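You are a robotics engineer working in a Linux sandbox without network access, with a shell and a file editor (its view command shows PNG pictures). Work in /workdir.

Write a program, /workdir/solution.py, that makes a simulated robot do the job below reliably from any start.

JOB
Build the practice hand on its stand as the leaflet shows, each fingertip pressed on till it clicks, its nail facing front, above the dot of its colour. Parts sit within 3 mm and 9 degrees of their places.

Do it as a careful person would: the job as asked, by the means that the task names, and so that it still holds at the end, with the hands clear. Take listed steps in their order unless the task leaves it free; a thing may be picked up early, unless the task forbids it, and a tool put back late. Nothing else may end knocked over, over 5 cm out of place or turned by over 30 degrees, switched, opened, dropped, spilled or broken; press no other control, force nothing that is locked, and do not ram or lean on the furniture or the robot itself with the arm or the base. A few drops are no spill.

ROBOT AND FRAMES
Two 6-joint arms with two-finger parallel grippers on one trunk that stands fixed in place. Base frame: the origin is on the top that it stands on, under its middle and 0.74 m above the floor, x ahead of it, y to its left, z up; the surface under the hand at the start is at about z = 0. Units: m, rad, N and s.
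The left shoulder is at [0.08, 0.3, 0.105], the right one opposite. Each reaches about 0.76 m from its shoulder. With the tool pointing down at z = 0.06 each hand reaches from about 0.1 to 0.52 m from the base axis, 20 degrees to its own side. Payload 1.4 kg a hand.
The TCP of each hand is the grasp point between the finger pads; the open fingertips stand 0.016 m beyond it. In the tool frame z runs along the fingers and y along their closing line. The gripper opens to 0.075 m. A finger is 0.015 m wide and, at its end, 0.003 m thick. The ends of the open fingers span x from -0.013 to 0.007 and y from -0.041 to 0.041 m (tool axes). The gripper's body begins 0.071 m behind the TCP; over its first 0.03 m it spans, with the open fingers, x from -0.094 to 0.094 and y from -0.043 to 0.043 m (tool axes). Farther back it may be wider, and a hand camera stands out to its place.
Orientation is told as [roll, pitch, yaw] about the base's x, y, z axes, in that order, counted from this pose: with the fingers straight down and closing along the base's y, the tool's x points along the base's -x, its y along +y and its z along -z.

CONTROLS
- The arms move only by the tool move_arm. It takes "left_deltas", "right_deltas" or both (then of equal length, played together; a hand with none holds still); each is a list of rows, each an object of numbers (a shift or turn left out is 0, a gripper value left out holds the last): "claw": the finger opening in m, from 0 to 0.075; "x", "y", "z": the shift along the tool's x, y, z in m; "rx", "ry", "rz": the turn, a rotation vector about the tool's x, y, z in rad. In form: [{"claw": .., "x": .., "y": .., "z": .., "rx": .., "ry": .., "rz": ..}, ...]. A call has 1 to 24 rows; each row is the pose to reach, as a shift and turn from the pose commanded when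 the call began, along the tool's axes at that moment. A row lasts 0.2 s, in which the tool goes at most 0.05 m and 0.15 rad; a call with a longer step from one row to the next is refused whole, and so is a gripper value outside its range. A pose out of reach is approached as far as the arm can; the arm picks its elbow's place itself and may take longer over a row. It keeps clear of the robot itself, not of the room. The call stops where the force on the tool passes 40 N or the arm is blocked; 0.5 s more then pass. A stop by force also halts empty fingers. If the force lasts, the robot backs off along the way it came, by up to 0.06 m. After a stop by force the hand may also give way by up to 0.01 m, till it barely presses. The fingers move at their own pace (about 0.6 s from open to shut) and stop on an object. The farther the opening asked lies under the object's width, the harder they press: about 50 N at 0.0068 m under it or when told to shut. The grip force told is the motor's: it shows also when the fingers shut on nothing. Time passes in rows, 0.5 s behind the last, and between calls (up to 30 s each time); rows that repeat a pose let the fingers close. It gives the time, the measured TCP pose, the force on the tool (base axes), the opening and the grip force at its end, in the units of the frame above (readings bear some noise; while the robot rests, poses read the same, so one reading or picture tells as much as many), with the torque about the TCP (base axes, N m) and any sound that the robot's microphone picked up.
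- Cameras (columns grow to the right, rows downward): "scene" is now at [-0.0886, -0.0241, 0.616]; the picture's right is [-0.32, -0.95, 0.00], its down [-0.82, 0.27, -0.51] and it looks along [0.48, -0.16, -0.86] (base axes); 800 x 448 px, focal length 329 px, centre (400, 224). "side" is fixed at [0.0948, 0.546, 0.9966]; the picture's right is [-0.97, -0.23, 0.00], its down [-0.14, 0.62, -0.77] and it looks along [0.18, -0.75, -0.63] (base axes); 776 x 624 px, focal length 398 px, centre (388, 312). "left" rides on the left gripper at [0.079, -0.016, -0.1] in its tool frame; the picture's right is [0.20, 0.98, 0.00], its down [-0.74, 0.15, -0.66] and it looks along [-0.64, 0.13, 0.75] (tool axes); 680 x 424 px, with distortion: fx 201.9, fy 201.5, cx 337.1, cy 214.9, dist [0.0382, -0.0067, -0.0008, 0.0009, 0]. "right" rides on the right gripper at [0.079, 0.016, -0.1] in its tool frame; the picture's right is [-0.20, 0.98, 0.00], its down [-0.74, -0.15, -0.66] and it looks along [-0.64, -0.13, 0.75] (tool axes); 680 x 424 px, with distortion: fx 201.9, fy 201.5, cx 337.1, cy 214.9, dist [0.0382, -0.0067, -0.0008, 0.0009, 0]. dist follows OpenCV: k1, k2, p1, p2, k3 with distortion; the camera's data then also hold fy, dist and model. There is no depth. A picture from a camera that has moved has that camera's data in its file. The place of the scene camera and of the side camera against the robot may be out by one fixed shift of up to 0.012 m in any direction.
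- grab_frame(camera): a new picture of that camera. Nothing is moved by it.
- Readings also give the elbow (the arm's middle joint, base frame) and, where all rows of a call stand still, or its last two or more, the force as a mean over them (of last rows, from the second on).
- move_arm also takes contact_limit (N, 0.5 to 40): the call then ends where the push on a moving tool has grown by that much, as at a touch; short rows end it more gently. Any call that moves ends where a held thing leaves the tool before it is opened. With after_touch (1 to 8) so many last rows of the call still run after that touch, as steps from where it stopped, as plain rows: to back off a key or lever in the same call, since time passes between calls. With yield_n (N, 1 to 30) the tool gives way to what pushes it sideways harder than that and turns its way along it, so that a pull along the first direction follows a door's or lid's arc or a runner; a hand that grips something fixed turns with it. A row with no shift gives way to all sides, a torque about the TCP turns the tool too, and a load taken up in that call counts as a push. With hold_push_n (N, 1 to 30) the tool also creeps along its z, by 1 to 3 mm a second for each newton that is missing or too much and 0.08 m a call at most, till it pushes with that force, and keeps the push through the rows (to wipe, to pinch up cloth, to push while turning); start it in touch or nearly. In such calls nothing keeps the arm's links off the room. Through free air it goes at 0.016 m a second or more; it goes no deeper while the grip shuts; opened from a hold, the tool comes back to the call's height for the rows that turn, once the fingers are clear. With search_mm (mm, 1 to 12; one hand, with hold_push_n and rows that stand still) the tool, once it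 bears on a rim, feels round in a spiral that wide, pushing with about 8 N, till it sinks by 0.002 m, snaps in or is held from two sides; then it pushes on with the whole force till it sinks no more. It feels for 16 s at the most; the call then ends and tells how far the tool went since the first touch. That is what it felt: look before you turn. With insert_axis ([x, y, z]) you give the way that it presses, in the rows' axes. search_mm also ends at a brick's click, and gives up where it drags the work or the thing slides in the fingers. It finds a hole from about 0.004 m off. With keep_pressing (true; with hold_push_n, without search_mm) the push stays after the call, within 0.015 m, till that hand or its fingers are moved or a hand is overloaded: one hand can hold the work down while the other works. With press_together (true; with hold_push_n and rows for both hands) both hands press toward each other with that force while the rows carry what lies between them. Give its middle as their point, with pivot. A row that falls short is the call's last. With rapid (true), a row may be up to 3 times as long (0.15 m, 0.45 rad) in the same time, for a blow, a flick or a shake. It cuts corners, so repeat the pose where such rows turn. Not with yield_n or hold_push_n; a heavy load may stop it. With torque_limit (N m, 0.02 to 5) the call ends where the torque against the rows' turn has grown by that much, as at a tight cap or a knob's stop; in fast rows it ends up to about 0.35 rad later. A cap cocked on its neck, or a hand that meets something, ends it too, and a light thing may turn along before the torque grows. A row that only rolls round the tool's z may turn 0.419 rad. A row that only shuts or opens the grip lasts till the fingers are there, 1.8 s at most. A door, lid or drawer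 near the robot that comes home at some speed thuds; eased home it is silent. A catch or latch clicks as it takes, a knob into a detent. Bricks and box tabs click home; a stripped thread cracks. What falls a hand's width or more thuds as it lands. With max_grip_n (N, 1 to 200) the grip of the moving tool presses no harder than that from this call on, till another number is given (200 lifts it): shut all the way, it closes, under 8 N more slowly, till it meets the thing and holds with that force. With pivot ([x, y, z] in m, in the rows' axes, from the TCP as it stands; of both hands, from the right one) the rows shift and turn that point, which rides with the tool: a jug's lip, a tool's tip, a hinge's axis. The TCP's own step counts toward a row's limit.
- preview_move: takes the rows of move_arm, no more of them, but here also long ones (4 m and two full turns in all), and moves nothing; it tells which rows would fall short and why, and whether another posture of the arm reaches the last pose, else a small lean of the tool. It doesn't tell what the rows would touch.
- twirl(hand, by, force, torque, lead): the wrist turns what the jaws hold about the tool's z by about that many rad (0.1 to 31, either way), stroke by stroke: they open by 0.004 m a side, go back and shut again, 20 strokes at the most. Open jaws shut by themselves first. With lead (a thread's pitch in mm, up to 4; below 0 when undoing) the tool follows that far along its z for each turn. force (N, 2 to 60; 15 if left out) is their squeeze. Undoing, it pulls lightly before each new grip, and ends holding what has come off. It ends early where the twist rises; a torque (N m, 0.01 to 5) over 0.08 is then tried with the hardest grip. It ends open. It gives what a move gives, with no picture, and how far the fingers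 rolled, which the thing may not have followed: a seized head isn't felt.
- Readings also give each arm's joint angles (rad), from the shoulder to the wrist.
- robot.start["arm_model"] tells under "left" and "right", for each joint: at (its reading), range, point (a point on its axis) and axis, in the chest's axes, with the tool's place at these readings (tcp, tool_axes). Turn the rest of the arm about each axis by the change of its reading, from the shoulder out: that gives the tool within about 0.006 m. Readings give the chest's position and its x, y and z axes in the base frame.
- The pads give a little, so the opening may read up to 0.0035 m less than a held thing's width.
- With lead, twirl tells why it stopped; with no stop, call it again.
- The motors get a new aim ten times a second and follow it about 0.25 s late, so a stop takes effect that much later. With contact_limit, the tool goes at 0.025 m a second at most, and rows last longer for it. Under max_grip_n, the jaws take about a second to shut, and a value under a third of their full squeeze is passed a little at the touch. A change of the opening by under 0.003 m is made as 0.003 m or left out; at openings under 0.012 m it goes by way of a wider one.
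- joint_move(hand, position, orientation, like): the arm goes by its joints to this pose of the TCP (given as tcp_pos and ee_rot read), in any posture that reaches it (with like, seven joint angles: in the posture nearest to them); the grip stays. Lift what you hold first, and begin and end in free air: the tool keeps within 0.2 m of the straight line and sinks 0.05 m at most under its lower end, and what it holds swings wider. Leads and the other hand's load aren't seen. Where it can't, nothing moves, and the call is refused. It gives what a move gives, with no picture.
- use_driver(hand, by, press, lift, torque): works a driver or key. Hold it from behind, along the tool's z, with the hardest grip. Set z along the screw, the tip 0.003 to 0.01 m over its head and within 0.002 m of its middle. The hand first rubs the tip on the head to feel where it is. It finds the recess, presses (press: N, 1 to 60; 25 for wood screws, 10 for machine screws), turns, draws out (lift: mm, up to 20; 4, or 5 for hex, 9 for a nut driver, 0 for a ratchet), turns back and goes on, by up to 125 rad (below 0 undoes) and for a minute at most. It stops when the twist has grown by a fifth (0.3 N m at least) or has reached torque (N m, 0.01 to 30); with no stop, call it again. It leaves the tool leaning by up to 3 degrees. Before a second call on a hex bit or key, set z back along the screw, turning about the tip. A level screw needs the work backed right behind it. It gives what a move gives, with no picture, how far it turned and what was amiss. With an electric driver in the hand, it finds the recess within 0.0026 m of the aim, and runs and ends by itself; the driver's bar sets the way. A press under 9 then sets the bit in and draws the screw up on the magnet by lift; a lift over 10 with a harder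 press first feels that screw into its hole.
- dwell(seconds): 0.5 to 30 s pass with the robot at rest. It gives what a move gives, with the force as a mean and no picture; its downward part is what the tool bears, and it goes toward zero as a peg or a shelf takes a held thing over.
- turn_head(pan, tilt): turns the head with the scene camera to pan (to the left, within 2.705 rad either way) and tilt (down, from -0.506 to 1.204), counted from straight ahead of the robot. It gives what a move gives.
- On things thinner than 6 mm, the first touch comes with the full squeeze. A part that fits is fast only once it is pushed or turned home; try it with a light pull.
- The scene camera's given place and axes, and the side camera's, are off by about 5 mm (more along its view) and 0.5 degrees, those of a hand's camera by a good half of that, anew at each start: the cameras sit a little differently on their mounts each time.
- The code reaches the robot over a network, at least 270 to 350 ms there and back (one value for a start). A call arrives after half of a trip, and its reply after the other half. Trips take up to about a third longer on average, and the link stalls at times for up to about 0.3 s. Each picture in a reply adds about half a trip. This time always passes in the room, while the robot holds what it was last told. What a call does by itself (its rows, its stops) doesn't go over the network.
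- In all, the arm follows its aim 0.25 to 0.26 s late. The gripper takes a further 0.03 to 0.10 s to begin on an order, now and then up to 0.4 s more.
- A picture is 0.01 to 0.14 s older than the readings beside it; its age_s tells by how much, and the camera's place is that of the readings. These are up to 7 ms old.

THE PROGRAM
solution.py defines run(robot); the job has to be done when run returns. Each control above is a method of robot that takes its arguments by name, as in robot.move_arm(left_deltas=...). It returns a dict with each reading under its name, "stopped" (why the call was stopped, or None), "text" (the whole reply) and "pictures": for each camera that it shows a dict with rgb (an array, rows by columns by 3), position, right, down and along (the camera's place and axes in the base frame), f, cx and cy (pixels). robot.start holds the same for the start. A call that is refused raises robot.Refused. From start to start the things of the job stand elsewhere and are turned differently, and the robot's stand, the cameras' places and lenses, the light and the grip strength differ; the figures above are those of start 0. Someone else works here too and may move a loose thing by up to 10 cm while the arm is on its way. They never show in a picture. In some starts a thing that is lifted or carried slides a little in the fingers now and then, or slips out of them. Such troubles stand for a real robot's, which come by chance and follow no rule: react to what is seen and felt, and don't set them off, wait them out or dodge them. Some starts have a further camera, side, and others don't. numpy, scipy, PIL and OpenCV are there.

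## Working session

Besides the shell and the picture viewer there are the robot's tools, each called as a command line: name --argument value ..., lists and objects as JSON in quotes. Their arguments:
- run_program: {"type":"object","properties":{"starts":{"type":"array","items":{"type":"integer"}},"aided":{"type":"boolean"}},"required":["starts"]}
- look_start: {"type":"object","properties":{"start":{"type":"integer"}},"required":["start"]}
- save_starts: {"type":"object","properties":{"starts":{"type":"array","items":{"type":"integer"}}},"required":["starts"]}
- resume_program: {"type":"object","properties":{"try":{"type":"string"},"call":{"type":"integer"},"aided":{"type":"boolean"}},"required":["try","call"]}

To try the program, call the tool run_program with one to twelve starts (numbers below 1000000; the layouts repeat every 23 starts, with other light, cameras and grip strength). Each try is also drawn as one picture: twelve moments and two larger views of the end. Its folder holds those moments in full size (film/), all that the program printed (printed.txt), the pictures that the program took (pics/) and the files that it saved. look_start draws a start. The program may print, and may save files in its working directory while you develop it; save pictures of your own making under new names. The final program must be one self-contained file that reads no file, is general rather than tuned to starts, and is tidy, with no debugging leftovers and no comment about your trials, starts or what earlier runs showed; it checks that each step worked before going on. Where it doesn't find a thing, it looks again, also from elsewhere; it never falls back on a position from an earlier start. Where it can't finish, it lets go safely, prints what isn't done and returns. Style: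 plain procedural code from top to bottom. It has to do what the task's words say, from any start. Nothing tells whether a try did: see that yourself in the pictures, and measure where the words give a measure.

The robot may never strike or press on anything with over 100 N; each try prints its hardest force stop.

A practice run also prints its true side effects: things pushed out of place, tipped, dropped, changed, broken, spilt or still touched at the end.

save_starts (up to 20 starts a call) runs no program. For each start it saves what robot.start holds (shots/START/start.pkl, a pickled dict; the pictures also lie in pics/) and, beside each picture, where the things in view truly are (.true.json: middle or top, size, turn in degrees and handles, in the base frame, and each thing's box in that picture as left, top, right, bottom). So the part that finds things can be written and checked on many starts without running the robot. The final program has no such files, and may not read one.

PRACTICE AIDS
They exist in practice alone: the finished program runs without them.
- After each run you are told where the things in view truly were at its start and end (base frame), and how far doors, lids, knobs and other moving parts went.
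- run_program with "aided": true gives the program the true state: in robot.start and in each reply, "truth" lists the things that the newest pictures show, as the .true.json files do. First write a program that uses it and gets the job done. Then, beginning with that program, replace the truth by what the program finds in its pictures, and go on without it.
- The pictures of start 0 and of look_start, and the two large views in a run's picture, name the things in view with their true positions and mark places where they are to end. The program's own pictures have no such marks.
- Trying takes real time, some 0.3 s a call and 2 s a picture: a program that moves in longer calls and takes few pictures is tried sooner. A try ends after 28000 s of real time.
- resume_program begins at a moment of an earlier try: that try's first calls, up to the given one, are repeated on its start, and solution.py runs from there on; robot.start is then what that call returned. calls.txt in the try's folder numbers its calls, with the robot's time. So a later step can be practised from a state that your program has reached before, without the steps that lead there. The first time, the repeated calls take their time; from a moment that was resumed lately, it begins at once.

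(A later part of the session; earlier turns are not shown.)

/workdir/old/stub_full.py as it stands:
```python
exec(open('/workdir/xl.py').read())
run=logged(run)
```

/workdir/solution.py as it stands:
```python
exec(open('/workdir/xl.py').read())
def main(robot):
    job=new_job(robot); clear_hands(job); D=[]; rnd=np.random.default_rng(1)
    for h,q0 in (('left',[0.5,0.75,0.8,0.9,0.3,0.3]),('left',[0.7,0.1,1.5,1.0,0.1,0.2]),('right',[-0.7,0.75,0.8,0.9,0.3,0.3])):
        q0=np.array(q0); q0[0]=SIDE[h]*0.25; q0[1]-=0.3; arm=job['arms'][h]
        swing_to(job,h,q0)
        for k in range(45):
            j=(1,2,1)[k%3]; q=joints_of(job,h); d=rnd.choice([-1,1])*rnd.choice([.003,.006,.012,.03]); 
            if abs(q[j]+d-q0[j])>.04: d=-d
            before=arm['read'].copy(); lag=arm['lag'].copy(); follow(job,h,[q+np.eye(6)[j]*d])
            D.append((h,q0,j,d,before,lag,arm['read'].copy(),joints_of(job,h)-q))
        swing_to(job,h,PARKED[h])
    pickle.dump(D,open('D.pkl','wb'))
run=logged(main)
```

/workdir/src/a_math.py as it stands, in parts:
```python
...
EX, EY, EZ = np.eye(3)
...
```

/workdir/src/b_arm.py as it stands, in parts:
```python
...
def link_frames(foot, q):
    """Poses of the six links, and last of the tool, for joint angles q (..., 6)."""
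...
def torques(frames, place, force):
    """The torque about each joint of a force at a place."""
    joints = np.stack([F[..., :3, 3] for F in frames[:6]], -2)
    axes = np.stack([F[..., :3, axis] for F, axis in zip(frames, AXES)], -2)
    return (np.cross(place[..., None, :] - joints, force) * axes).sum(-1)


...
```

```bash
cd /workdir; export OMP_NUM_THREADS=1; cp old/stub_full.py solution.py; cat src/a_math.py; python - <<'E'
exec(open('/workdir/dv.py').read())
for q in ([0,.45,.8,.9,.3,.3],[0,-.2,1.5,1,.1,.2],[0,-.42,1.86,1.24,.2,.5],[0,.2,1.85,.94,.1,.6],[0,.6,.92,.79,.62,.44],[0,.6,.7,1.2,0,0],[0,.03,1.81,1.18,.5,1.4],[0,.7,1.5,.1,0,0]):
    q=np.array(q); fr=link_frames(np.eye(4),q)
    load=sum(torques(fr, fr[k][:3,:3]@m+fr[k][:3,3], -9.81*ms*EZ)*(np.arange(6)<=k) for k,m,ms in MASSES)
    print(q,load.round(1),fr[-1][:3,3],sag(q)[1])
E
```

```text
"""Build the practice hand on its stand."""
from copy import deepcopy

import cv2
import numpy as np
from scipy import ndimage
from scipy.spatial import ConvexHull
from scipy.spatial.transform import Rotation

MM = 0.001
DEG = np.pi / 180
EX, EY, EZ = np.eye(3)


# ---------------------------------------------------------------- poses

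def turn(v):
    return cv2.Rodrigues(np.array(v, float))[0]


def turn_vector(R):
    return Rotation.from_matrix(R).as_rotvec()


def pose(R=None, p=(0, 0, 0)):
    T = np.eye(4)
    if R is not None:
        T[:3, :3] = R
    T[:3, 3] = p
    return T


def shift(x, y, z):
    return pose(p=(x, y, z))


def spin(axis, angle):
    return pose(turn(axis * angle))


def inverse(T):
    return pose(T[:3, :3].T, -T[:3, :3].T @ T[:3, 3])


def carry(T, points):
    return points @ T[:3, :3].T + T[:3, 3]


def nudged(T, d):
    """T shifted by d[:3] and turned by d[3:], both in its own axes."""
    return T @ pose(turn(d[3:]), d[:3])


def offset(A, B):
    """The nudge that takes pose A to pose B."""
    D = inverse(A) @ B
    return np.r_[D[:3, 3], turn_vector(D[:3, :3])]


def swing(A, B):
    """The matrix that turns a small nudge of pose A into that of pose B, which rides on A."""
    D = inverse(B) @ A
    R = D[:3, :3]
    return np.block([[R, np.cross(np.eye(3), D[:3, 3]) @ R], [np.zeros((3, 3)), R]])


def moved(T, v):
    return pose(T[:3, :3], T[:3, 3] + v)


def doubt(place, angle, tilt=None, height=None):
    """Standard deviations of a pose, from millimetres and degrees."""
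    tilt, height = angle if tilt is None else tilt, place if height is None else height
    return np.array([place * MM, place * MM, height * MM, tilt * DEG, tilt * DEG, angle * DEG])


def norm(v):
    return np.linalg.norm(v, axis=-1)


def unit(v):
    return v / np.maximum(norm(v), 1e-12)[..., None]
[0.   0.45 0.8  0.9  0.3  0.3 ] [ 0.   9.1  5.6  1.2 -0.1 -0. ] [ 0.524 -0.037  0.312] 0.007315292121617965
[ 0.  -0.2  1.5  1.   0.1  0.2] [ 0.   4.1  5.6  1.1 -0.  -0. ] [ 0.338 -0.008  0.295] 0.0036154201631829475
[ 0.   -0.42  1.86  1.24  0.2   0.5 ] [ 0.   2.2  5.5  0.6 -0.1  0. ] [ 0.22  -0.012  0.204] 0.002259867113757947
[0.   0.2  1.85 0.94 0.1  0.6 ] [ 0.   6.8  5.3  0.1 -0.  -0. ] [0.318 0.008 0.059] 0.005662475781301525
[0.   0.6  0.92 0.79 0.62 0.44] [ 0.  10.5  6.1  1.  -0.2  0. ] [ 0.547 -0.081  0.217] 0.008370215017004213
[0.  0.6 0.7 1.2 0.  0. ] [0.  9.8 5.4 0.8 0.  0. ] [0.498 0.    0.227] 0.007876788659733366
[0.   0.03 1.81 1.18 0.5  1.4 ] [ 0.   5.6  5.3  0.  -0.2  0. ] [ 0.302 -0.042  0.122] 0.004724253953022818
[0.  0.7 1.5 0.1 0.  0. ] [ 0.  11.1  6.1  1.1  0.   0. ] [0.573 0.    0.018] 0.00883945653511719
```

```bash
cd /workdir && wc -l src/* && cat src/a_math.py src/b_arm.py
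```

```text
    82 src/a_math.py
    87 src/b_arm.py
   162 src/c_sight.py
    37 src/d_view.py
   133 src/e_shapes.py
   329 src/f_track.py
   126 src/g_room.py
   123 src/h_move.py
    99 src/i_plan.py
   135 src/i_regrip.py
    40 src/j_find.py
   168 src/j_plates.py
   162 src/j_spots.py
   222 src/k_hands.py
   117 src/m_run.py
  2022 total
"""Build the practice hand on its stand."""
from copy import deepcopy

import cv2
import numpy as np
from scipy import ndimage
from scipy.spatial import ConvexHull
from scipy.spatial.transform import Rotation

MM = 0.001
DEG = np.pi / 180
EX, EY, EZ = np.eye(3)


# ---------------------------------------------------------------- poses

def turn(v):
    return cv2.Rodrigues(np.array(v, float))[0]


def turn_vector(R):
    return Rotation.from_matrix(R).as_rotvec()


def pose(R=None, p=(0, 0, 0)):
    T = np.eye(4)
    if R is not None:
        T[:3, :3] = R
    T[:3, 3] = p
    return T


def shift(x, y, z):
    return pose(p=(x, y, z))


def spin(axis, angle):
    return pose(turn(axis * angle))


def inverse(T):
    return pose(T[:3, :3].T, -T[:3, :3].T @ T[:3, 3])


def carry(T, points):
    return points @ T[:3, :3].T + T[:3, 3]


def nudged(T, d):
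    """T shifted by d[:3] and turned by d[3:], both in its own axes."""
    return T @ pose(turn(d[3:]), d[:3])


def offset(A, B):
    """The nudge that takes pose A to pose B."""
    D = inverse(A) @ B
    return np.r_[D[:3, 3], turn_vector(D[:3, :3])]


def swing(A, B):
    """The matrix that turns a small nudge of pose A into that of pose B, which rides on A."""
    D = inverse(B) @ A
    R = D[:3, :3]
    return np.block([[R, np.cross(np.eye(3), D[:3, 3]) @ R], [np.zeros((3, 3)), R]])


def moved(T, v):
    return pose(T[:3, :3], T[:3, 3] + v)


def doubt(place, angle, tilt=None, height=None):
    """Standard deviations of a pose, from millimetres and degrees."""
    tilt, height = angle if tilt is None else tilt, place if height is None else height
    return np.array([place * MM, place * MM, height * MM, tilt * DEG, tilt * DEG, angle * DEG])


def norm(v):
    return np.linalg.norm(v, axis=-1)


def unit(v):
    return v / np.maximum(norm(v), 1e-12)[..., None]


# ---------------------------------------------------------------- the arms' geometry

HANDS = ('left', 'right')
SIDE = {'left': 1, 'right': -1}
OTHER = {'left': 'right', 'right': 'left'}
POINTING_DOWN = np.diag([-1.0, 1, -1])
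AXES = (2, 1, 1, 1, 0, 2)
LINKS = np.array([[0, 0, 0.105], [0.02, 0, 0], [0, 0, 0.264], [-0.06, 0, 0.245], [0, 0, 0.0739], [0, 0, 0]])
TCP = shift(0.044, 0, 0.1665)
LOWEST = np.array([-2.58, -1.536, 0.5, -1.536, -1.536, -2.059])
HIGHEST = np.array([2.58, 2.059, 3.054, 1.536, 1.536, 2.059])
MASSES = ((1, [0, 0, 0.13], 1.0), (2, [-0.05, 0, 0.13], 0.9), (3, [0, 0, 0.06], 0.45), (4, [0.04, 0, 0], 0.4), (5, [0, 0, 0.06], 0.8))
FLEX = np.array([0, 0.74, 0.59, 3.8, 10.2, 0]) * 0.001
DROOP = np.array([0, 0.6, 0.4, 1.9, 1.7, 0]) * 0.001
BACKLASH = np.array([2.7, 1.1, 0.1, 0.2, 0.9, 0.3]) * 0.001
STIFFNESS = np.array([80.0, 80, 80, 10, 10, 10])
FOOT = {hand: shift(0.06, 0.3 * SIDE[hand], 0) for hand in HANDS}
PARKED = {hand: np.array([0.9 * SIDE[hand], -0.45, 1.35, 1.2, 0, 0]) for hand in HANDS}
FOOT_LEAN = np.array([5.4, 0.5, -1.5, -1.3, -16.6, 0]) * 0.001
MOUNT = {hand: spin(EZ, (-90 - 11.7 * SIDE[hand]) * DEG) @ spin(EX, 41.06 * DEG) @ spin(EZ, np.pi) for hand in HANDS}
MOUNT = {hand: moved(MOUNT[hand], [0.079, -0.0163 * SIDE[hand], -0.1003]) for hand in HANDS}


def link_frames(foot, q):
    """Poses of the six links, and last of the tool, for joint angles q (..., 6)."""
    frames = [foot]
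    for k, axis in enumerate(AXES):
        a, b = (axis + 1) % 3, (axis + 2) % 3
        step = np.tile(shift(*LINKS[k]), q.shape[:-1] + (1, 1))
        step[..., a, a] = step[..., b, b] = np.cos(q[..., k])
        step[..., b, a], step[..., a, b] = np.sin(q[..., k]), -np.sin(q[..., k])
        frames.append(frames[-1] @ step)
    return frames[1:] + [frames[-1] @ TCP]


def forward(foot, q):
    return link_frames(foot, q)[-1]


def backward(foot, T):
    """Joint angles for the tool poses T (..., 4, 4); nan where they are out of reach."""
    T = inverse(foot) @ T @ inverse(TCP)
    x, y, z = np.moveaxis(T[..., :3, 3], -1, 0)
    swivel = np.arctan2(y, x)
    c, s = np.cos(swivel)[..., None], np.sin(swivel)[..., None]
    out, aside = c * T[..., 0, :3] + s * T[..., 1, :3], c * T[..., 1, :3] - s * T[..., 0, :3]
    pitch = np.arctan2(out[..., 2], T[..., 2, 2]) % (2 * np.pi)
    x = np.hypot(x, y) - LINKS[1, 0] - LINKS[4, 2] * np.sin(pitch)
    z = z - LINKS[0, 2] - LINKS[4, 2] * np.cos(pitch)
    upper, lower = norm(LINKS[2]), norm(LINKS[3])
    bend = (x * x + z * z - upper ** 2 - lower ** 2) / (2 * upper * lower)
    bend = np.arccos(np.where(abs(bend) < 1, bend, np.nan))
    shoulder = np.arctan2(x, z) - np.arctan2(lower * np.sin(bend), upper + lower * np.cos(bend))
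    elbow = bend - np.arctan2(LINKS[3, 0], LINKS[3, 2])
    return np.stack([swivel, shoulder, elbow, pitch - shoulder - elbow, -np.arcsin(aside[..., 2].clip(-1, 1)),
                     np.arctan2(aside[..., 0], aside[..., 1])], -1)


def joint_slopes(foot, q, T):
    """The nudge of pose T, which rides on the tool, for a turn of each joint."""
    return np.array([swing(F, T)[:, 3 + axis] for F, axis in zip(link_frames(foot, q), AXES)]).T


def torques(frames, place, force):
    """The torque about each joint of a force at a place."""
    joints = np.stack([F[..., :3, 3] for F in frames[:6]], -2)
    axes = np.stack([F[..., :3, axis] for F, axis in zip(frames, AXES)], -2)
    return (np.cross(place[..., None, :] - joints, force) * axes).sum(-1)


def sag(q, effort=0.0):
    """How far the links hang off what their motors read, under their weight and the torques of a push."""
    frames = link_frames(np.eye(4), q)
    load = sum(torques(frames, frames[k][..., :3, :3] @ middle + frames[k][..., :3, 3], -9.81 * mass * EZ) * (np.arange(6) <= k)
               for k, middle, mass in MASSES) - effort
    return FLEX * load + DROOP * np.tanh(load / 0.1)


def read_tool(reading, hand):
    return pose(Rotation.from_euler('xyz', reading[hand + '_ee_rot']).as_matrix() @ POINTING_DOWN, reading[hand + '_tcp_pos'])


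def camera_as_told(picture):
    U, _, V = np.linalg.svd(np.c_[picture['right'], picture['down'], picture['along']])
    return pose(U @ V, picture['position'])
```

```bash
cd /workdir && cat src/g_room.py src/h_move.py
```

```text
# ---------------------------------------------------------------- keeping clear of things

def jaw_balls():
    balls = []
    for z in (16, 12, 8, 3, -2, -8, -14, -21, -29, -38, -47, -56, -65):
        back, front, thin, thick = (np.interp(z, JAW[:, 0], JAW[:, k]) for k in range(1, 5))
        for t in np.linspace(0, 1, int((front - back) / (5 if z > -15 else 11)) + 2):
            balls += [(back + t * (front - back), y, z, 0) for y in (0, thin + t * (thick - thin))]
    return np.array(balls) * MM


def string_of_balls(a, b, count):
    return np.linspace(a, b, count) * MM


JAW_BALLS = jaw_balls()
BODY_BALLS = np.vstack([string_of_balls((x, -44, -79, 12), (x, 44, -79, 12), 6) for x in (-86, -66, -46, -26, -6)]
                       + [string_of_balls((-44, 0, -110, 34), (-44, 0, -185, 34), 4), string_of_balls((-88, -25, -98, 13), (-88, 25, -98, 13), 3)])
CAMERA_BALLS = string_of_balls((-15, 0, -135, 8), (65, 16, -120, 8), 6), string_of_balls((88, 17, -113, 24), (0, 0, 0, 0), 1)
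LINK_BALLS = {1: string_of_balls((0, 0, 0, 55), (0, 0, 264, 48), 7),
              2: np.vstack([string_of_balls((-55, 0, 20, 42), (-60, 0, 245, 38), 7)]),
              3: string_of_balls((-15, 0, 74, 34), (-80, 0, 74, 34), 3)}


def gripper_balls(hand, gap):
    """Balls (x, y, z, radius) that cover the gripper, in the tool's axes."""
    jaw = JAW_BALLS + [0, gap / 2, 0, 0]
    return np.vstack([jaw, jaw * [1, -1, 1, 1], BODY_BALLS, np.vstack(CAMERA_BALLS) * [1, -SIDE[hand], 1, 1]])


def balls_at(T, balls):
    places = balls[:, :3] @ np.swapaxes(T[..., :3, :3], -1, -2) + T[..., None, :3, 3]
    return np.concatenate([places, np.broadcast_to(balls[:, 3:], places.shape[:-1] + (1,))], -1)


def arm_balls(foot, q):
    frames = link_frames(foot, q)
    return np.concatenate([balls_at(frames[k], balls) for k, balls in LINK_BALLS.items()], -2)


def distance(lofts, points):
    """How far points lie outside the lofts; below zero inside."""
    nearest = np.full(len(points), np.inf)
    x, y, z = points.T
    for rows in lofts:
        a, b, r, x0, y0 = (np.interp(z, rows[:, 0], rows[:, k]) if np.ptp(rows[:, k]) else rows[0, k] for k in range(1, 6))
        u, v = abs(x - x0) - a + r, abs(y - y0) - b + r
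        side = np.hypot(np.maximum(u, 0), np.maximum(v, 0)) + np.minimum(np.maximum(u, v), 0) - r
        end = np.maximum(rows[0, 0] - z, z - rows[-1, 0])
        nearest = np.minimum(nearest, np.hypot(np.maximum(side, 0), np.maximum(end, 0)) + np.minimum(np.maximum(side, end), 0))
    return nearest


def obstacle(shape, T, margin=0.0):
    return dict(lofts=shape['lofts'], middle=carry(T, shape['centre']), radius=shape['radius'], back=inverse(T), margin=margin)


def clearance(obstacles, balls, enough=0.03):
    """For each set of balls (sets, balls, 4) the least room to the obstacles, up to what is enough."""
    room = np.full(len(balls), enough)
    middle = balls[..., :3].mean(1)
    radius = (norm(balls[..., :3] - middle[:, None]) + balls[..., 3]).max(1)
    for thing in obstacles:
        reach = thing['radius'] + thing['margin'] + enough
        near = np.flatnonzero(norm(middle - thing['middle']) < radius + reach)
        row, column = np.nonzero(((balls[near, :, :3] - thing['middle']) ** 2).sum(-1) < (balls[near, :, 3] + reach) ** 2)
        if len(row):
            close = balls[near[row], column]
            np.minimum.at(room, near[row], distance(thing['lofts'], carry(thing['back'], close[:, :3])) - close[:, 3] - thing['margin'])
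    return room


def post(x, y, low, high, radius):
    """An upright cylinder as an obstacle."""
    half = (high - low) / 2
    lofts = [loft([(-half, radius, radius, radius), (half, radius, radius, radius)])]
    return obstacle(dict(lofts=lofts, centre=np.zeros(3), radius=np.hypot(half, radius)), shift(x, y, low + half))


def rides_on(job, name, carrier):
    while name not in (carrier, None, *HANDS):
        name = job['things'][name]['on']
    return name == carrier


def surroundings(job, hand, without=()):
    """What an arm has to keep clear of; the other one is parked while it works."""
    other, foot = OTHER[hand], foot_of(job, OTHER[hand])
    things = [obstacle(SHAPES[name], where(job, name), 0.008 * (name == 'leaflet')) for name in known(job)
              if name not in without and not rides_on(job, name, hand)]
    balls = [arm_balls(foot, PARKED[other]), balls_at(forward(foot, PARKED[other]), OTHER_HAND)]
    robot = [post(x, y, z - r, z + r, r) for x, y, z, r in np.vstack(balls)] + [post(0.06, 0.3 * SIDE[other], 0, 0.1, 0.06)]
    return things + robot + job['room'] + CAMERA_POLE


def load_balls(name, held):
    """Points on a part that has pose `held` in the tool's axes."""
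    bulk = SHAPES[name]['bulk']
    _, keep = np.unique(np.rint(bulk / 0.005), axis=0, return_index=True)
    return np.c_[carry(held, bulk[keep]), np.zeros(len(keep))]


def room_for(job, hand, q, balls, obstacles, enough=0.03):
    """The room that the arm, and the balls that ride on its tool, have at joint angles q (n, 6); -1 out of range."""
    room, read = np.full(len(q), -1.0), q - misreading(job['arms'][hand])
    fine = np.flatnonzero(np.all((read > LOWEST + 0.03) & (read < HIGHEST - 0.03), 1))
    foot, own_foot = foot_of(job, hand), [post(0.06, 0.3 * SIDE[hand], 0, 0.11, 0.07)]
    for k in range(0, len(fine), 200):
        rows = fine[k:k + 200]
        links, tool = arm_balls(foot, q[rows]), forward(foot, q[rows])
        bulky = balls_at(tool, OTHER_HAND)[:, :, None]
        itself = (norm(bulky[..., :3] - links[:, None, :7, :3]) - bulky[..., 3] - links[:, None, :7, 3]).min((1, 2))
        placed = balls_at(tool, balls)
        above_table = np.minimum(*[(b[..., 2] - b[..., 3] - sample(job['clutter'], b[..., :2] / CELL + 50)).min(1) for b in (placed, links[:, 2:])])
        wrist = carry(inverse(foot), (tool @ inverse(TCP))[:, :3, 3])
        off_axis = wrist[:, 0] * np.cos(q[rows, 0]) + wrist[:, 1] * np.sin(q[rows, 0]) - 0.045
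        refused = [norm((read[rows] - each) * JOINT_REACH) - 0.02 for each in job['arms'][hand]['refused']]
        room[rows] = np.min([clearance(obstacles + own_foot, placed, enough), clearance(obstacles, links[:, 2:], enough), itself + 0.012, above_table, off_axis, *refused], 0)
    return room


CELL = 0.02
OTHER_HAND = np.array([(0, 0, -5, 45), (-40, 0, -60, 70), (-44, 0, -150, 45), (85, 0, -113, 40), (25, 0, -128, 25)]) * MM
CAMERA_POLE = [post(0, 0, 0, 0.03, 0.05)] + [post(-0.22 * z, 0, z, z + 0.1, 0.045) for z in np.arange(0, 0.6, 0.1)]


# ---------------------------------------------------------------- moving
# A joint stays behind its aim by its friction, so each aim is set ahead by the lag last seen in that direction.

PLAY = np.array([8, 19, 18, 21, 21, 13]) * 0.001
STICKING = 0.0025
ROW_KEYS = ('x', 'y', 'z', 'rx', 'ry', 'rz')
JOINT_SETS = [np.flatnonzero(k >> np.arange(6) & 1) for k in range(64)]


def require(condition, trouble):
    if not condition:
        raise RuntimeError(trouble)


def attempt(step, *details):
    """Do a step, and tell whether it worked."""
    try:
        step(*details)
    except Exception as trouble:
        print(f'Trouble in {step.__name__}: {trouble}.')
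        return False
    return True


def take_aim(job, hand):
    """Set the arm's aim to where the arm is, so that it is known again."""
    reading, arm = job['reading'], job['arms'][hand]
    arm.update(aim=arm['read'], effort=np.zeros(6))
    try:
        note(job, job['robot'].joint_move(hand=hand, position=list(reading[hand + '_tcp_pos']), orientation=list(reading[hand + '_ee_rot'])))
        arm['aim_known'] = True
    except job['robot'].Refused:
        arm['aim_known'] = False


def send(job, hand, aims, claw=None, stride=1.0, **options):
    """Take the arm's aim through these joint angles, with rows added where a step is too long for one."""
    arm, steps = job['arms'][hand], []
    require(np.isfinite(aims).all(), 'a pose is out of reach')
    if not arm['aim_known']:
        take_aim(job, hand)
    aims = [arm['aim'], *np.clip(aims, LOWEST + 0.004, HIGHEST - 0.004)]
    for a, b in zip(aims, aims[1:]):
        step = offset(forward(FOOT[hand], a), forward(FOOT[hand], b))
        count = int(max(norm(step[:3]) / 0.042, norm(step[3:]) / 0.13, abs(b - a).max() / 0.25) / stride) + 1
        steps += list(np.linspace(a, b, count + 1)[1:])
    for k in range(0, len(steps), 24):
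        now = forward(FOOT[hand], arm['aim'])
        rows = [dict(zip(ROW_KEYS, offset(now, T).tolist())) for T in forward(FOOT[hand], np.array(steps[k:k + 24]))]
        rows = rows if claw is None else [dict(row, claw=float(np.clip(claw, 0, 0.075))) for row in rows]
        note(job, job['robot'].move_arm(**{hand + '_deltas': rows}, **options))
        stopped = job['reading']['stopped'] or ('it fell short' if 'short by' in job['reading']['text'] else None)
        arm.update(aim=steps[k:k + 24][-1], aim_known=not stopped, refused=arm['refused'] + [arm['read']] * bool(stopped))
        require(not stopped, f'the move was stopped ({stopped})')


def lag_of(arm, way):
    """The lead that joints need to go their way (1 or -1), or to rest midway (0)."""
    return arm['lag'].mean(0) + way * np.diff(arm['lag'], axis=0)[0] / 2


def follow(job, hand, path, claw=None, stride=1.0):
    """Take the links through these angles and leave them at rest."""
    arm, path = job['arms'][hand], np.array(path)
    require(np.isfinite(path).all(), 'a pose is out of reach')
    last, going, way, aims = joints_of(job, hand), np.zeros(6), arm['way'], []
    for q, read in zip(path, path - misreading(arm) - sag(path)):
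        moving = (abs(q - last) > 0.0008) | (np.sign(q - last) == going)
        going, last = np.where(moving, np.sign(q - last), going), np.where(moving, q, last)
        way = np.where(going == 0, way, going)
        aims.append(read + BACKLASH * way + lag_of(arm, going))
    wanted = aims[-1] - lag_of(arm, going)
    arm.update(way=way, effort=np.zeros(6))
    send(job, hand, aims + aims[-1:] * 2 + [wanted + lag_of(arm, 0)], claw, stride)
    short = np.clip(wanted - arm['read'], -0.008, 0.008)
    arm['lag'] += 0.4 * short * np.array([going < 0, going > 0])
    arm['lag'] = np.clip(arm['lag'], PLAY * [[-2.0], [0.1]], PLAY * [[-0.1], [2.0]])


def straight(job, hand, T, step=0.006):
    """Joint angles that take the tool from where it is to T in a straight line."""
    now = where(job, hand)
    way, about = T[:3, 3] - now[:3, 3], offset(now, T)[3:]
    count = int(max(norm(way) / step, norm(about) / (6 * step))) + 1
    return backward(foot_of(job, hand), np.array([pose(now[:3, :3] @ turn(about * t), now[:3, 3] + way * t) for t in np.arange(1, count + 1) / count]))


def trim(job, hand, riding, goal, allowed, times=4):
    """Bring a pose that rides on the tool to the goal by turning few joints, since each one stops a little off."""
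    for _ in range(times):
        q, T = joints_of(job, hand), where(job, hand) @ riding
        error, slopes = offset(T, goal) / allowed, joint_slopes(foot_of(job, hand), q, T) / allowed[:, None]
        best, least = np.zeros(6), error @ error - 1
        for joints in JOINT_SETS[1:]:
            change = np.zeros(6)
            change[joints] = np.linalg.lstsq(slopes[:, joints], error, rcond=None)[0]
            left = norm(error - slopes @ change) ** 2 + ((0.7 * STICKING * slopes[:, joints]) ** 2).sum() + (norm(change) / 0.05) ** 2
            if left < least:
                best, least = change, left
        if not best.any():
            return
        follow(job, hand, [q + best])


def bear(job, hand, riding, steps):
    """Push with a point that rides on the tool: each step is a pose for it and a force and torque in its axes."""
    arm, foot, aims = job['arms'][hand], foot_of(job, hand), []
    for T, wrench in steps:
        q, above = backward(foot, np.array([T, T @ shift(0, 0, 0.004)]) @ inverse(riding))
        require(np.isfinite([q, above]).all(), 'a pose is out of reach')
        arm.update(effort=joint_slopes(foot, q, T).T @ wrench, way=np.sign(q - above))
        aims.append(q - misreading(arm) - sag(q, arm['effort']) + BACKLASH * arm['way'] + lag_of(arm, np.clip((q - above) / 0.003, -1, 1)) + arm['effort'] / STIFFNESS)
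    send(job, hand, aims)


def relax(job, hand):
    """Stop pushing, and leave the links where they are."""
    arm = job['arms'][hand]
    read = arm['read'] + arm['sag'] - sag(arm['read'])
    arm['effort'] = np.zeros(6)
    send(job, hand, [read + lag_of(arm, 0)] * 2)
```

```bash
cd /workdir && cat src/i_plan.py src/i_regrip.py
```

```text
# ---------------------------------------------------------------- finding ways

FREE = 0.022
JOINT_REACH = np.array([0.45, 0.45, 0.4, 0.27, 0.2, 0.14])
TUCKED = np.array([-0.6, 1.45, 1.45, 0, 0])


def carried_balls(job, hand, gap):
    held = job['arms'][hand]['holds']
    balls = gripper_balls(hand, gap)
    return balls if held is None else np.vstack([balls, load_balls(held, job['things'][held]['pose'])])


def between(a, b, step=0.012):
    return np.linspace(a, b, int(norm((b - a) * JOINT_REACH) / step) + 2)


def way_out(job, hand, q, gap):
    """The straight way (joint angles, from q on) that leads best from a tight spot into free air."""
    foot, balls, obstacles = foot_of(job, hand), carried_balls(job, hand, gap), surroundings(job, hand)
    T, steps = forward(foot, q), np.arange(0, 0.125, 0.007)
    inward = unit((foot[:3, 3] - T[:3, 3]) * [1, 1, 0])
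    best, most = q[None], -np.inf
    for way in (-T[:3, 2], EZ - T[:3, 2], EZ, EZ + inward, EZ - inward, EZ - T[:3, 2] - T[:3, 0], EZ - T[:3, 2] + T[:3, 0]):
        chain = backward(foot, np.array([moved(T, d * unit(way)) for d in steps]))
        room = room_for(job, hand, chain, balls, obstacles, FREE)
        worst = np.minimum.accumulate(room)
        gain = np.where(worst >= min(0.5 * room[0], room[0] - 0.001), room + 3 * (worst - room[0]) - 0.04 * steps, -np.inf)
        if gain.max() > most + 0.002:
            best, most = chain[:gain.argmax() + 1], gain.max()
        if most > FREE - 0.004:
            break
    return best


def find_way(job, hand, start, goal, gap):
    """Corners (joint angles) of a free way from start to goal; None if none is found."""
    foot, random = foot_of(job, hand), job['random']
    balls, obstacles = carried_balls(job, hand, gap), surroundings(job, hand)
    misread = misreading(job['arms'][hand])
    ends = np.clip([start, goal], LOWEST + misread + 0.031, HIGHEST + misread - 0.031)
    slack = room_for(job, hand, ends, balls, obstacles)
    slack = np.minimum(0.7 * slack, slack - 0.001)

    def is_free(q):
        need = (slack + 0.12 * norm((q[:, None] - ends) * JOINT_REACH)).min(1)
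        return room_for(job, hand, q, balls, obstacles) >= np.minimum(need, 0.027)

    def grow(tree, target):
        way = min(tree, key=lambda way: norm((way[-1] - target) * JOINT_REACH))
        line = between(way[-1], target)
        free = np.cumprod(is_free(line)).sum()
        tree.append(way + [target if free == len(line) else line[max(free - 3, 0)]])
        return free == len(line)

    trees = [[ends[0]]], [[ends[1]]]
    for k in range(300):
        end, tree = ends[k % 2], trees[k % 2]
        if grow(tree, trees[1 - k % 2][-1][-1]):
            corners, way = trees[0][-1] + trees[1][-1][::-1], [ends[0]]
            while corners:
                farthest = next(n for n in range(len(corners))[::-1] if n == 0 or is_free(between(way[-1], corners[n])).all())
                way, corners = way + [corners[farthest]], corners[farthest + 1:]
            return way
        raised = backward(foot, moved(forward(foot, end), 0.1 * EZ))
        around = raised if k % 6 < 2 and np.isfinite(raised).all() else np.r_[end[0], TUCKED] if k % 6 < 4 else end
        grow(tree, around + (k > 3) * random.uniform(0.1, 0.6) * random.normal([0, -0.4, -0.4, -0.4, 0, 0]))
    return None


def get_clear(job, hand):
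    """Leave a tight spot."""
    chain = way_out(job, hand, joints_of(job, hand), job['arms'][hand]['gap'])
    if len(chain) > 1:
        follow(job, hand, chain[1:])


def is_parked(job, hand):
    return abs(joints_of(job, hand) - PARKED[hand]).max() < 0.15


def park(job, hand):
    if not is_parked(job, hand):
        go_to(job, hand, PARKED[hand])


def travel(job, hand, goal, claw=None):
    park(job, OTHER[hand])
    go_to(job, hand, goal, claw)


def go_to(job, hand, goal, claw=None):
    """Take the arm to the goal (joint angles) through free air."""
    get_clear(job, hand)
    corners = find_way(job, hand, joints_of(job, hand), goal, max(job['arms'][hand]['gap'], claw or 0))
    require(corners is not None, 'there is no free way')
    follow(job, hand, [q for a, b in zip(corners, corners[1:]) for q in [*between(a, b, 0.045)[1:], b]], claw)


# ---------------------------------------------------------------- choosing grips

BACK_OFF = 0.022
SLACK, LEEWAY = 0.003, 0.0014
END_ON = -40  # at this tilt of the tool its camera looks along a held part, and cannot tell how that leans


def peg_length(name):
    return abs(peg_of(name)[2]) * MM


def half_width(name, z, around):
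    """Half the width of a part's body at height z (mm), along a line turned from front-to-back."""
    rows = SHAPES[name]['lofts'][0] / MM
    a, b, r = (np.interp(z, rows[:, 0], rows[:, k]) for k in (1, 2, 3))
    return (a - r) * abs(np.sin(around * DEG)) + (b - r) * abs(np.cos(around * DEG)) + r


def grip_spots(name):
    """Where a part can be held: height (mm), turn of the closing line from front-to-back (degrees), depth in the jaws (mm), cost."""
    if name == 'wrist':
        return [(z, around, depth, around / 90) for z in (32, 22) for around in (0, 90) for depth in (1, 8)]
    if name == 'palm':
        return [(z, around, depth, cost) for z, around, cost in ((68, 0, 0), (52, 0, 0.1), (36, 0, 0.4), (0, 90, 3), (-4, 90, 3)) for depth in (1, 8)]
    if name in FINGERS:
        length = FINGERS[name][0]
        spots = [(length - 7, 9, 0.3), (length - 13, 6, 0.1), (0.6 * length, 2, 0), (0.6 * length, 11, 0.4)]
        return [(z, around, depth, cost + 0.5 * abs(np.sin(2 * around * DEG))) for z, depth, cost in spots for around in range(-75, 91, 15)]
    spots = [(11, 7, 0), (13, 10, 0.2), (11, 12.5, 0.6)]
    return [(z, around, depth, cost + 3 * abs(np.sin(2 * around * DEG))) for z, depth, cost in spots for around in range(-75, 91, 15)]


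def grips_on(name):
    """Tool poses in a part's axes that hold it, with the width between the jaws and a cost for each."""
    tilts = np.r_[-120:-60:10, -60:61:5, 70:121:10]
    leans = np.array([spin(EY, -tilt * DEG) @ pose(POINTING_DOWN) for tilt in tilts])
    tools, widths, costs = [], [], []
    for z, around, depth, cost in grip_spots(name):
        width = round(4 * half_width(name, max(z, 5), around)) / 2 * MM
        for half_turn in (0, 180):
            each = shift(0, 0, z * MM) @ spin(EZ, (around + half_turn) * DEG) @ leans @ shift((0.5 + 0.2 * depth) * MM, 0, -depth * MM)
            fits = clearance([obstacle(SHAPES[name], np.eye(4))], balls_at(each, gripper_balls('left', width + 0.008)), 0.01) > 0.0015
            tools.append(each[fits])
            widths.append(np.full(fits.sum(), width))
            costs.append(cost + ((tilts[fits] - 10) / 60) ** 2 + 1.5 * np.exp(-((tilts[fits] - END_ON) / 20) ** 2))
    return dict(tool=np.concatenate(tools), width=np.concatenate(widths), cost=np.concatenate(costs))


def grip_costs(job, hand, name, grips, place, obstacles=None):
    """What it costs to take or leave a part at a place with each grip; without obstacles, a quick guess."""
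    tools, foot = where(job, place['on']) @ place['seat'] @ grips['tool'], foot_of(job, hand)
    rows = np.flatnonzero((tools[:, 2] @ CORNER_BALLS[0].T - CORNER_BALLS[1]).min(1) > 0)
    opening = LEEWAY if place['final'] else SLACK
    stages = [(tools[rows], opening), (tools[rows] @ shift(0, 0, -BACK_OFF), opening), (shift(0, 0, peg_length(name) + 0.012) @ tools[rows], -0.001)]
    angles = np.array([backward(foot, T) for T, _ in stages])
    frames = link_frames(foot, angles[0])
    effort = torques(frames, frames[-1][:, :3, 3], -25 * EZ * (place['final'] and name in TIPS))
    read = np.vstack([angles, [angles[0] + effort / STIFFNESS]]) - misreading(job['arms'][hand])
    ease = np.nan_to_num(np.minimum(read - LOWEST, HIGHEST - read).min((0, 2)))
    room = np.where(ease > 0.05, 0.012, -1.0)
    if obstacles is not None:
        for q, opening in zip([*angles, angles[:2].mean(0)], [opening, opening, -0.001, opening]):
            for width in np.unique(grips['width']):
                some = np.flatnonzero((room > 0.0006) & (grips['width'][rows] == width))
                room[some] = np.minimum(room[some], room_for(job, hand, q[some], gripper_balls(hand, width + 2 * opening), obstacles, 0.012))
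    costs = np.full(len(tools), np.inf, np.float32)
    cost = 0.002 / np.maximum(room, 0.0006) + 0.04 / np.maximum(ease, 0.05) + 0.3 * norm(effort[:, 3:]) + 0.6 * (obstacles is None)
    costs[rows] = np.where(room > 0.0006, cost, np.inf)
    return costs


CORNER_BALLS = np.array([(5, 0, 16, 1000), (-94, 0, -49, 1000), (88, 0, -113, 1000), (-44, 50, -79, 1000), (-44, -50, -79, 1000)]) * MM, np.array([0, 0, 24, 12, 12]) * MM


# ---------------------------------------------------------------- planning the way of a part

def resting_places(job, name):
    """Where a part can be put down to be taken anew: in its socket on the holder, or on a holder's top."""
    places, now, things = [], where(job, name), surroundings(job, 'left', [name, *HOLDERS])
    if name not in TIPS:
        places += [dict(on=STORES[name][0], seat=STORES[name][1] @ spin(EZ, half), socket=True, cost=3) for half in (0, np.pi)]
    attitudes = [(np.eye(4), 2)] * (name in TIPS) + [(pose(now[:3, :3]), 2.5)] * int(abs(now[2, 2]) < 0.2)
    for T, cost in attitudes:
        T = moved(T, -carry(T, SHAPES[name]['centre']) * [1, 1, 0] - carry(T, SHAPES[name]['hull'])[:, 2].min() * EZ)
        span = norm(carry(T, SHAPES[name]['hull'])[:, :2]).max()
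        for holder in HOLDERS:
            sockets = np.array([S[:3, 3] for on, S in STORES.values() if on == holder])
            for at in [np.array([x, y, 0]) for x in np.array([-1, 0, 1]) * (0.088 - span) for y in np.array([-1, 0, 1]) * (0.108 - span)]:
                ball = np.r_[carry(where(job, holder), at), span][None, None]
                if norm(sockets - at).min() > span + 0.018 and clearance(things, ball)[0] > 0.012:
                    places += [dict(on=holder, seat=shift(*at) @ spin(EZ, yaw) @ T, socket=False, cost=cost) for yaw in np.arange(0, 360, 30) * DEG + job['random'].random()]
    return [dict(place, final=False) for place in places]


def cheapest_chain(costs, grip_cost, place_cost, goals):
    """The cheapest way from the first place to a goal in at most three moves, as (cost, [(from, grip, to), ...])."""
    best, chains = np.r_[0, np.full(len(costs) - 1, np.inf)], [[]] * len(costs)
    for _ in range(3):
        taking = best[:, None] + costs
        source = taking.argmin(0)
        leaving = taking.min(0) + grip_cost + costs + place_cost[:, None]
        grip = leaving.argmin(1)
        better = leaving.min(1) < best
        chains = [chains[source[grip[k]]] + [(source[grip[k]], grip[k], k)] if better[k] else chains[k] for k in range(len(costs))]
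        best = np.minimum(best, leaving.min(1))
    goal = min(goals, key=lambda k: best[k])
    return best[goal], chains[goal]


def plan_moves(job, name):
    """The moves (hand, grip, place) that bring a part to its seat; empty if there are none."""
    grips, (on, seat) = grips_on(name), SEATS[name]
    count = len(grips['cost'])
    for T in [T for part, T in job['tried'] if part == name]:
        grips['cost'] += 0.7 * (np.einsum('nij,ij->n', grips['tool'][:, :3, :3], T[:3, :3]) > 1 + 2 * np.cos(12 * DEG))
    places = [dict(on=None, seat=where(job, name), final=False, cost=0)]
    places += [dict(on=on, seat=T, socket=True, final=True, cost=0) for T in alike(name, seat)]
    goals, obstacles = range(1, len(places)), [surroundings(job, hand, [name]) for hand in HANDS]
    costs, checked = np.zeros((0, 2 * count), np.float32), set()
    for limit in (5.5, np.inf):
        costs = np.vstack([costs] + [np.concatenate([grip_costs(job, hand, name, grips, place) for hand in HANDS]) for place in places[len(costs):]])
        while True:
            cost, chain = cheapest_chain(costs, np.tile(grips['cost'], 2), np.array([place['cost'] for place in places]), goals)
            doubtful = {(k, grip // count) for a, grip, b in chain for k in (a, b)} - checked
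            if not doubtful:
                break
            for k, side in doubtful:
                costs[k, side * count:][:count] = grip_costs(job, HANDS[side], name, grips, places[k], obstacles[side])
            checked |= doubtful
        if cost < limit:
            return [(HANDS[grip // count], {key: value[grip % count] for key, value in grips.items()}, dict(places[b], total=cost)) for _, grip, b in chain]
        places += resting_places(job, name)
    return []
```

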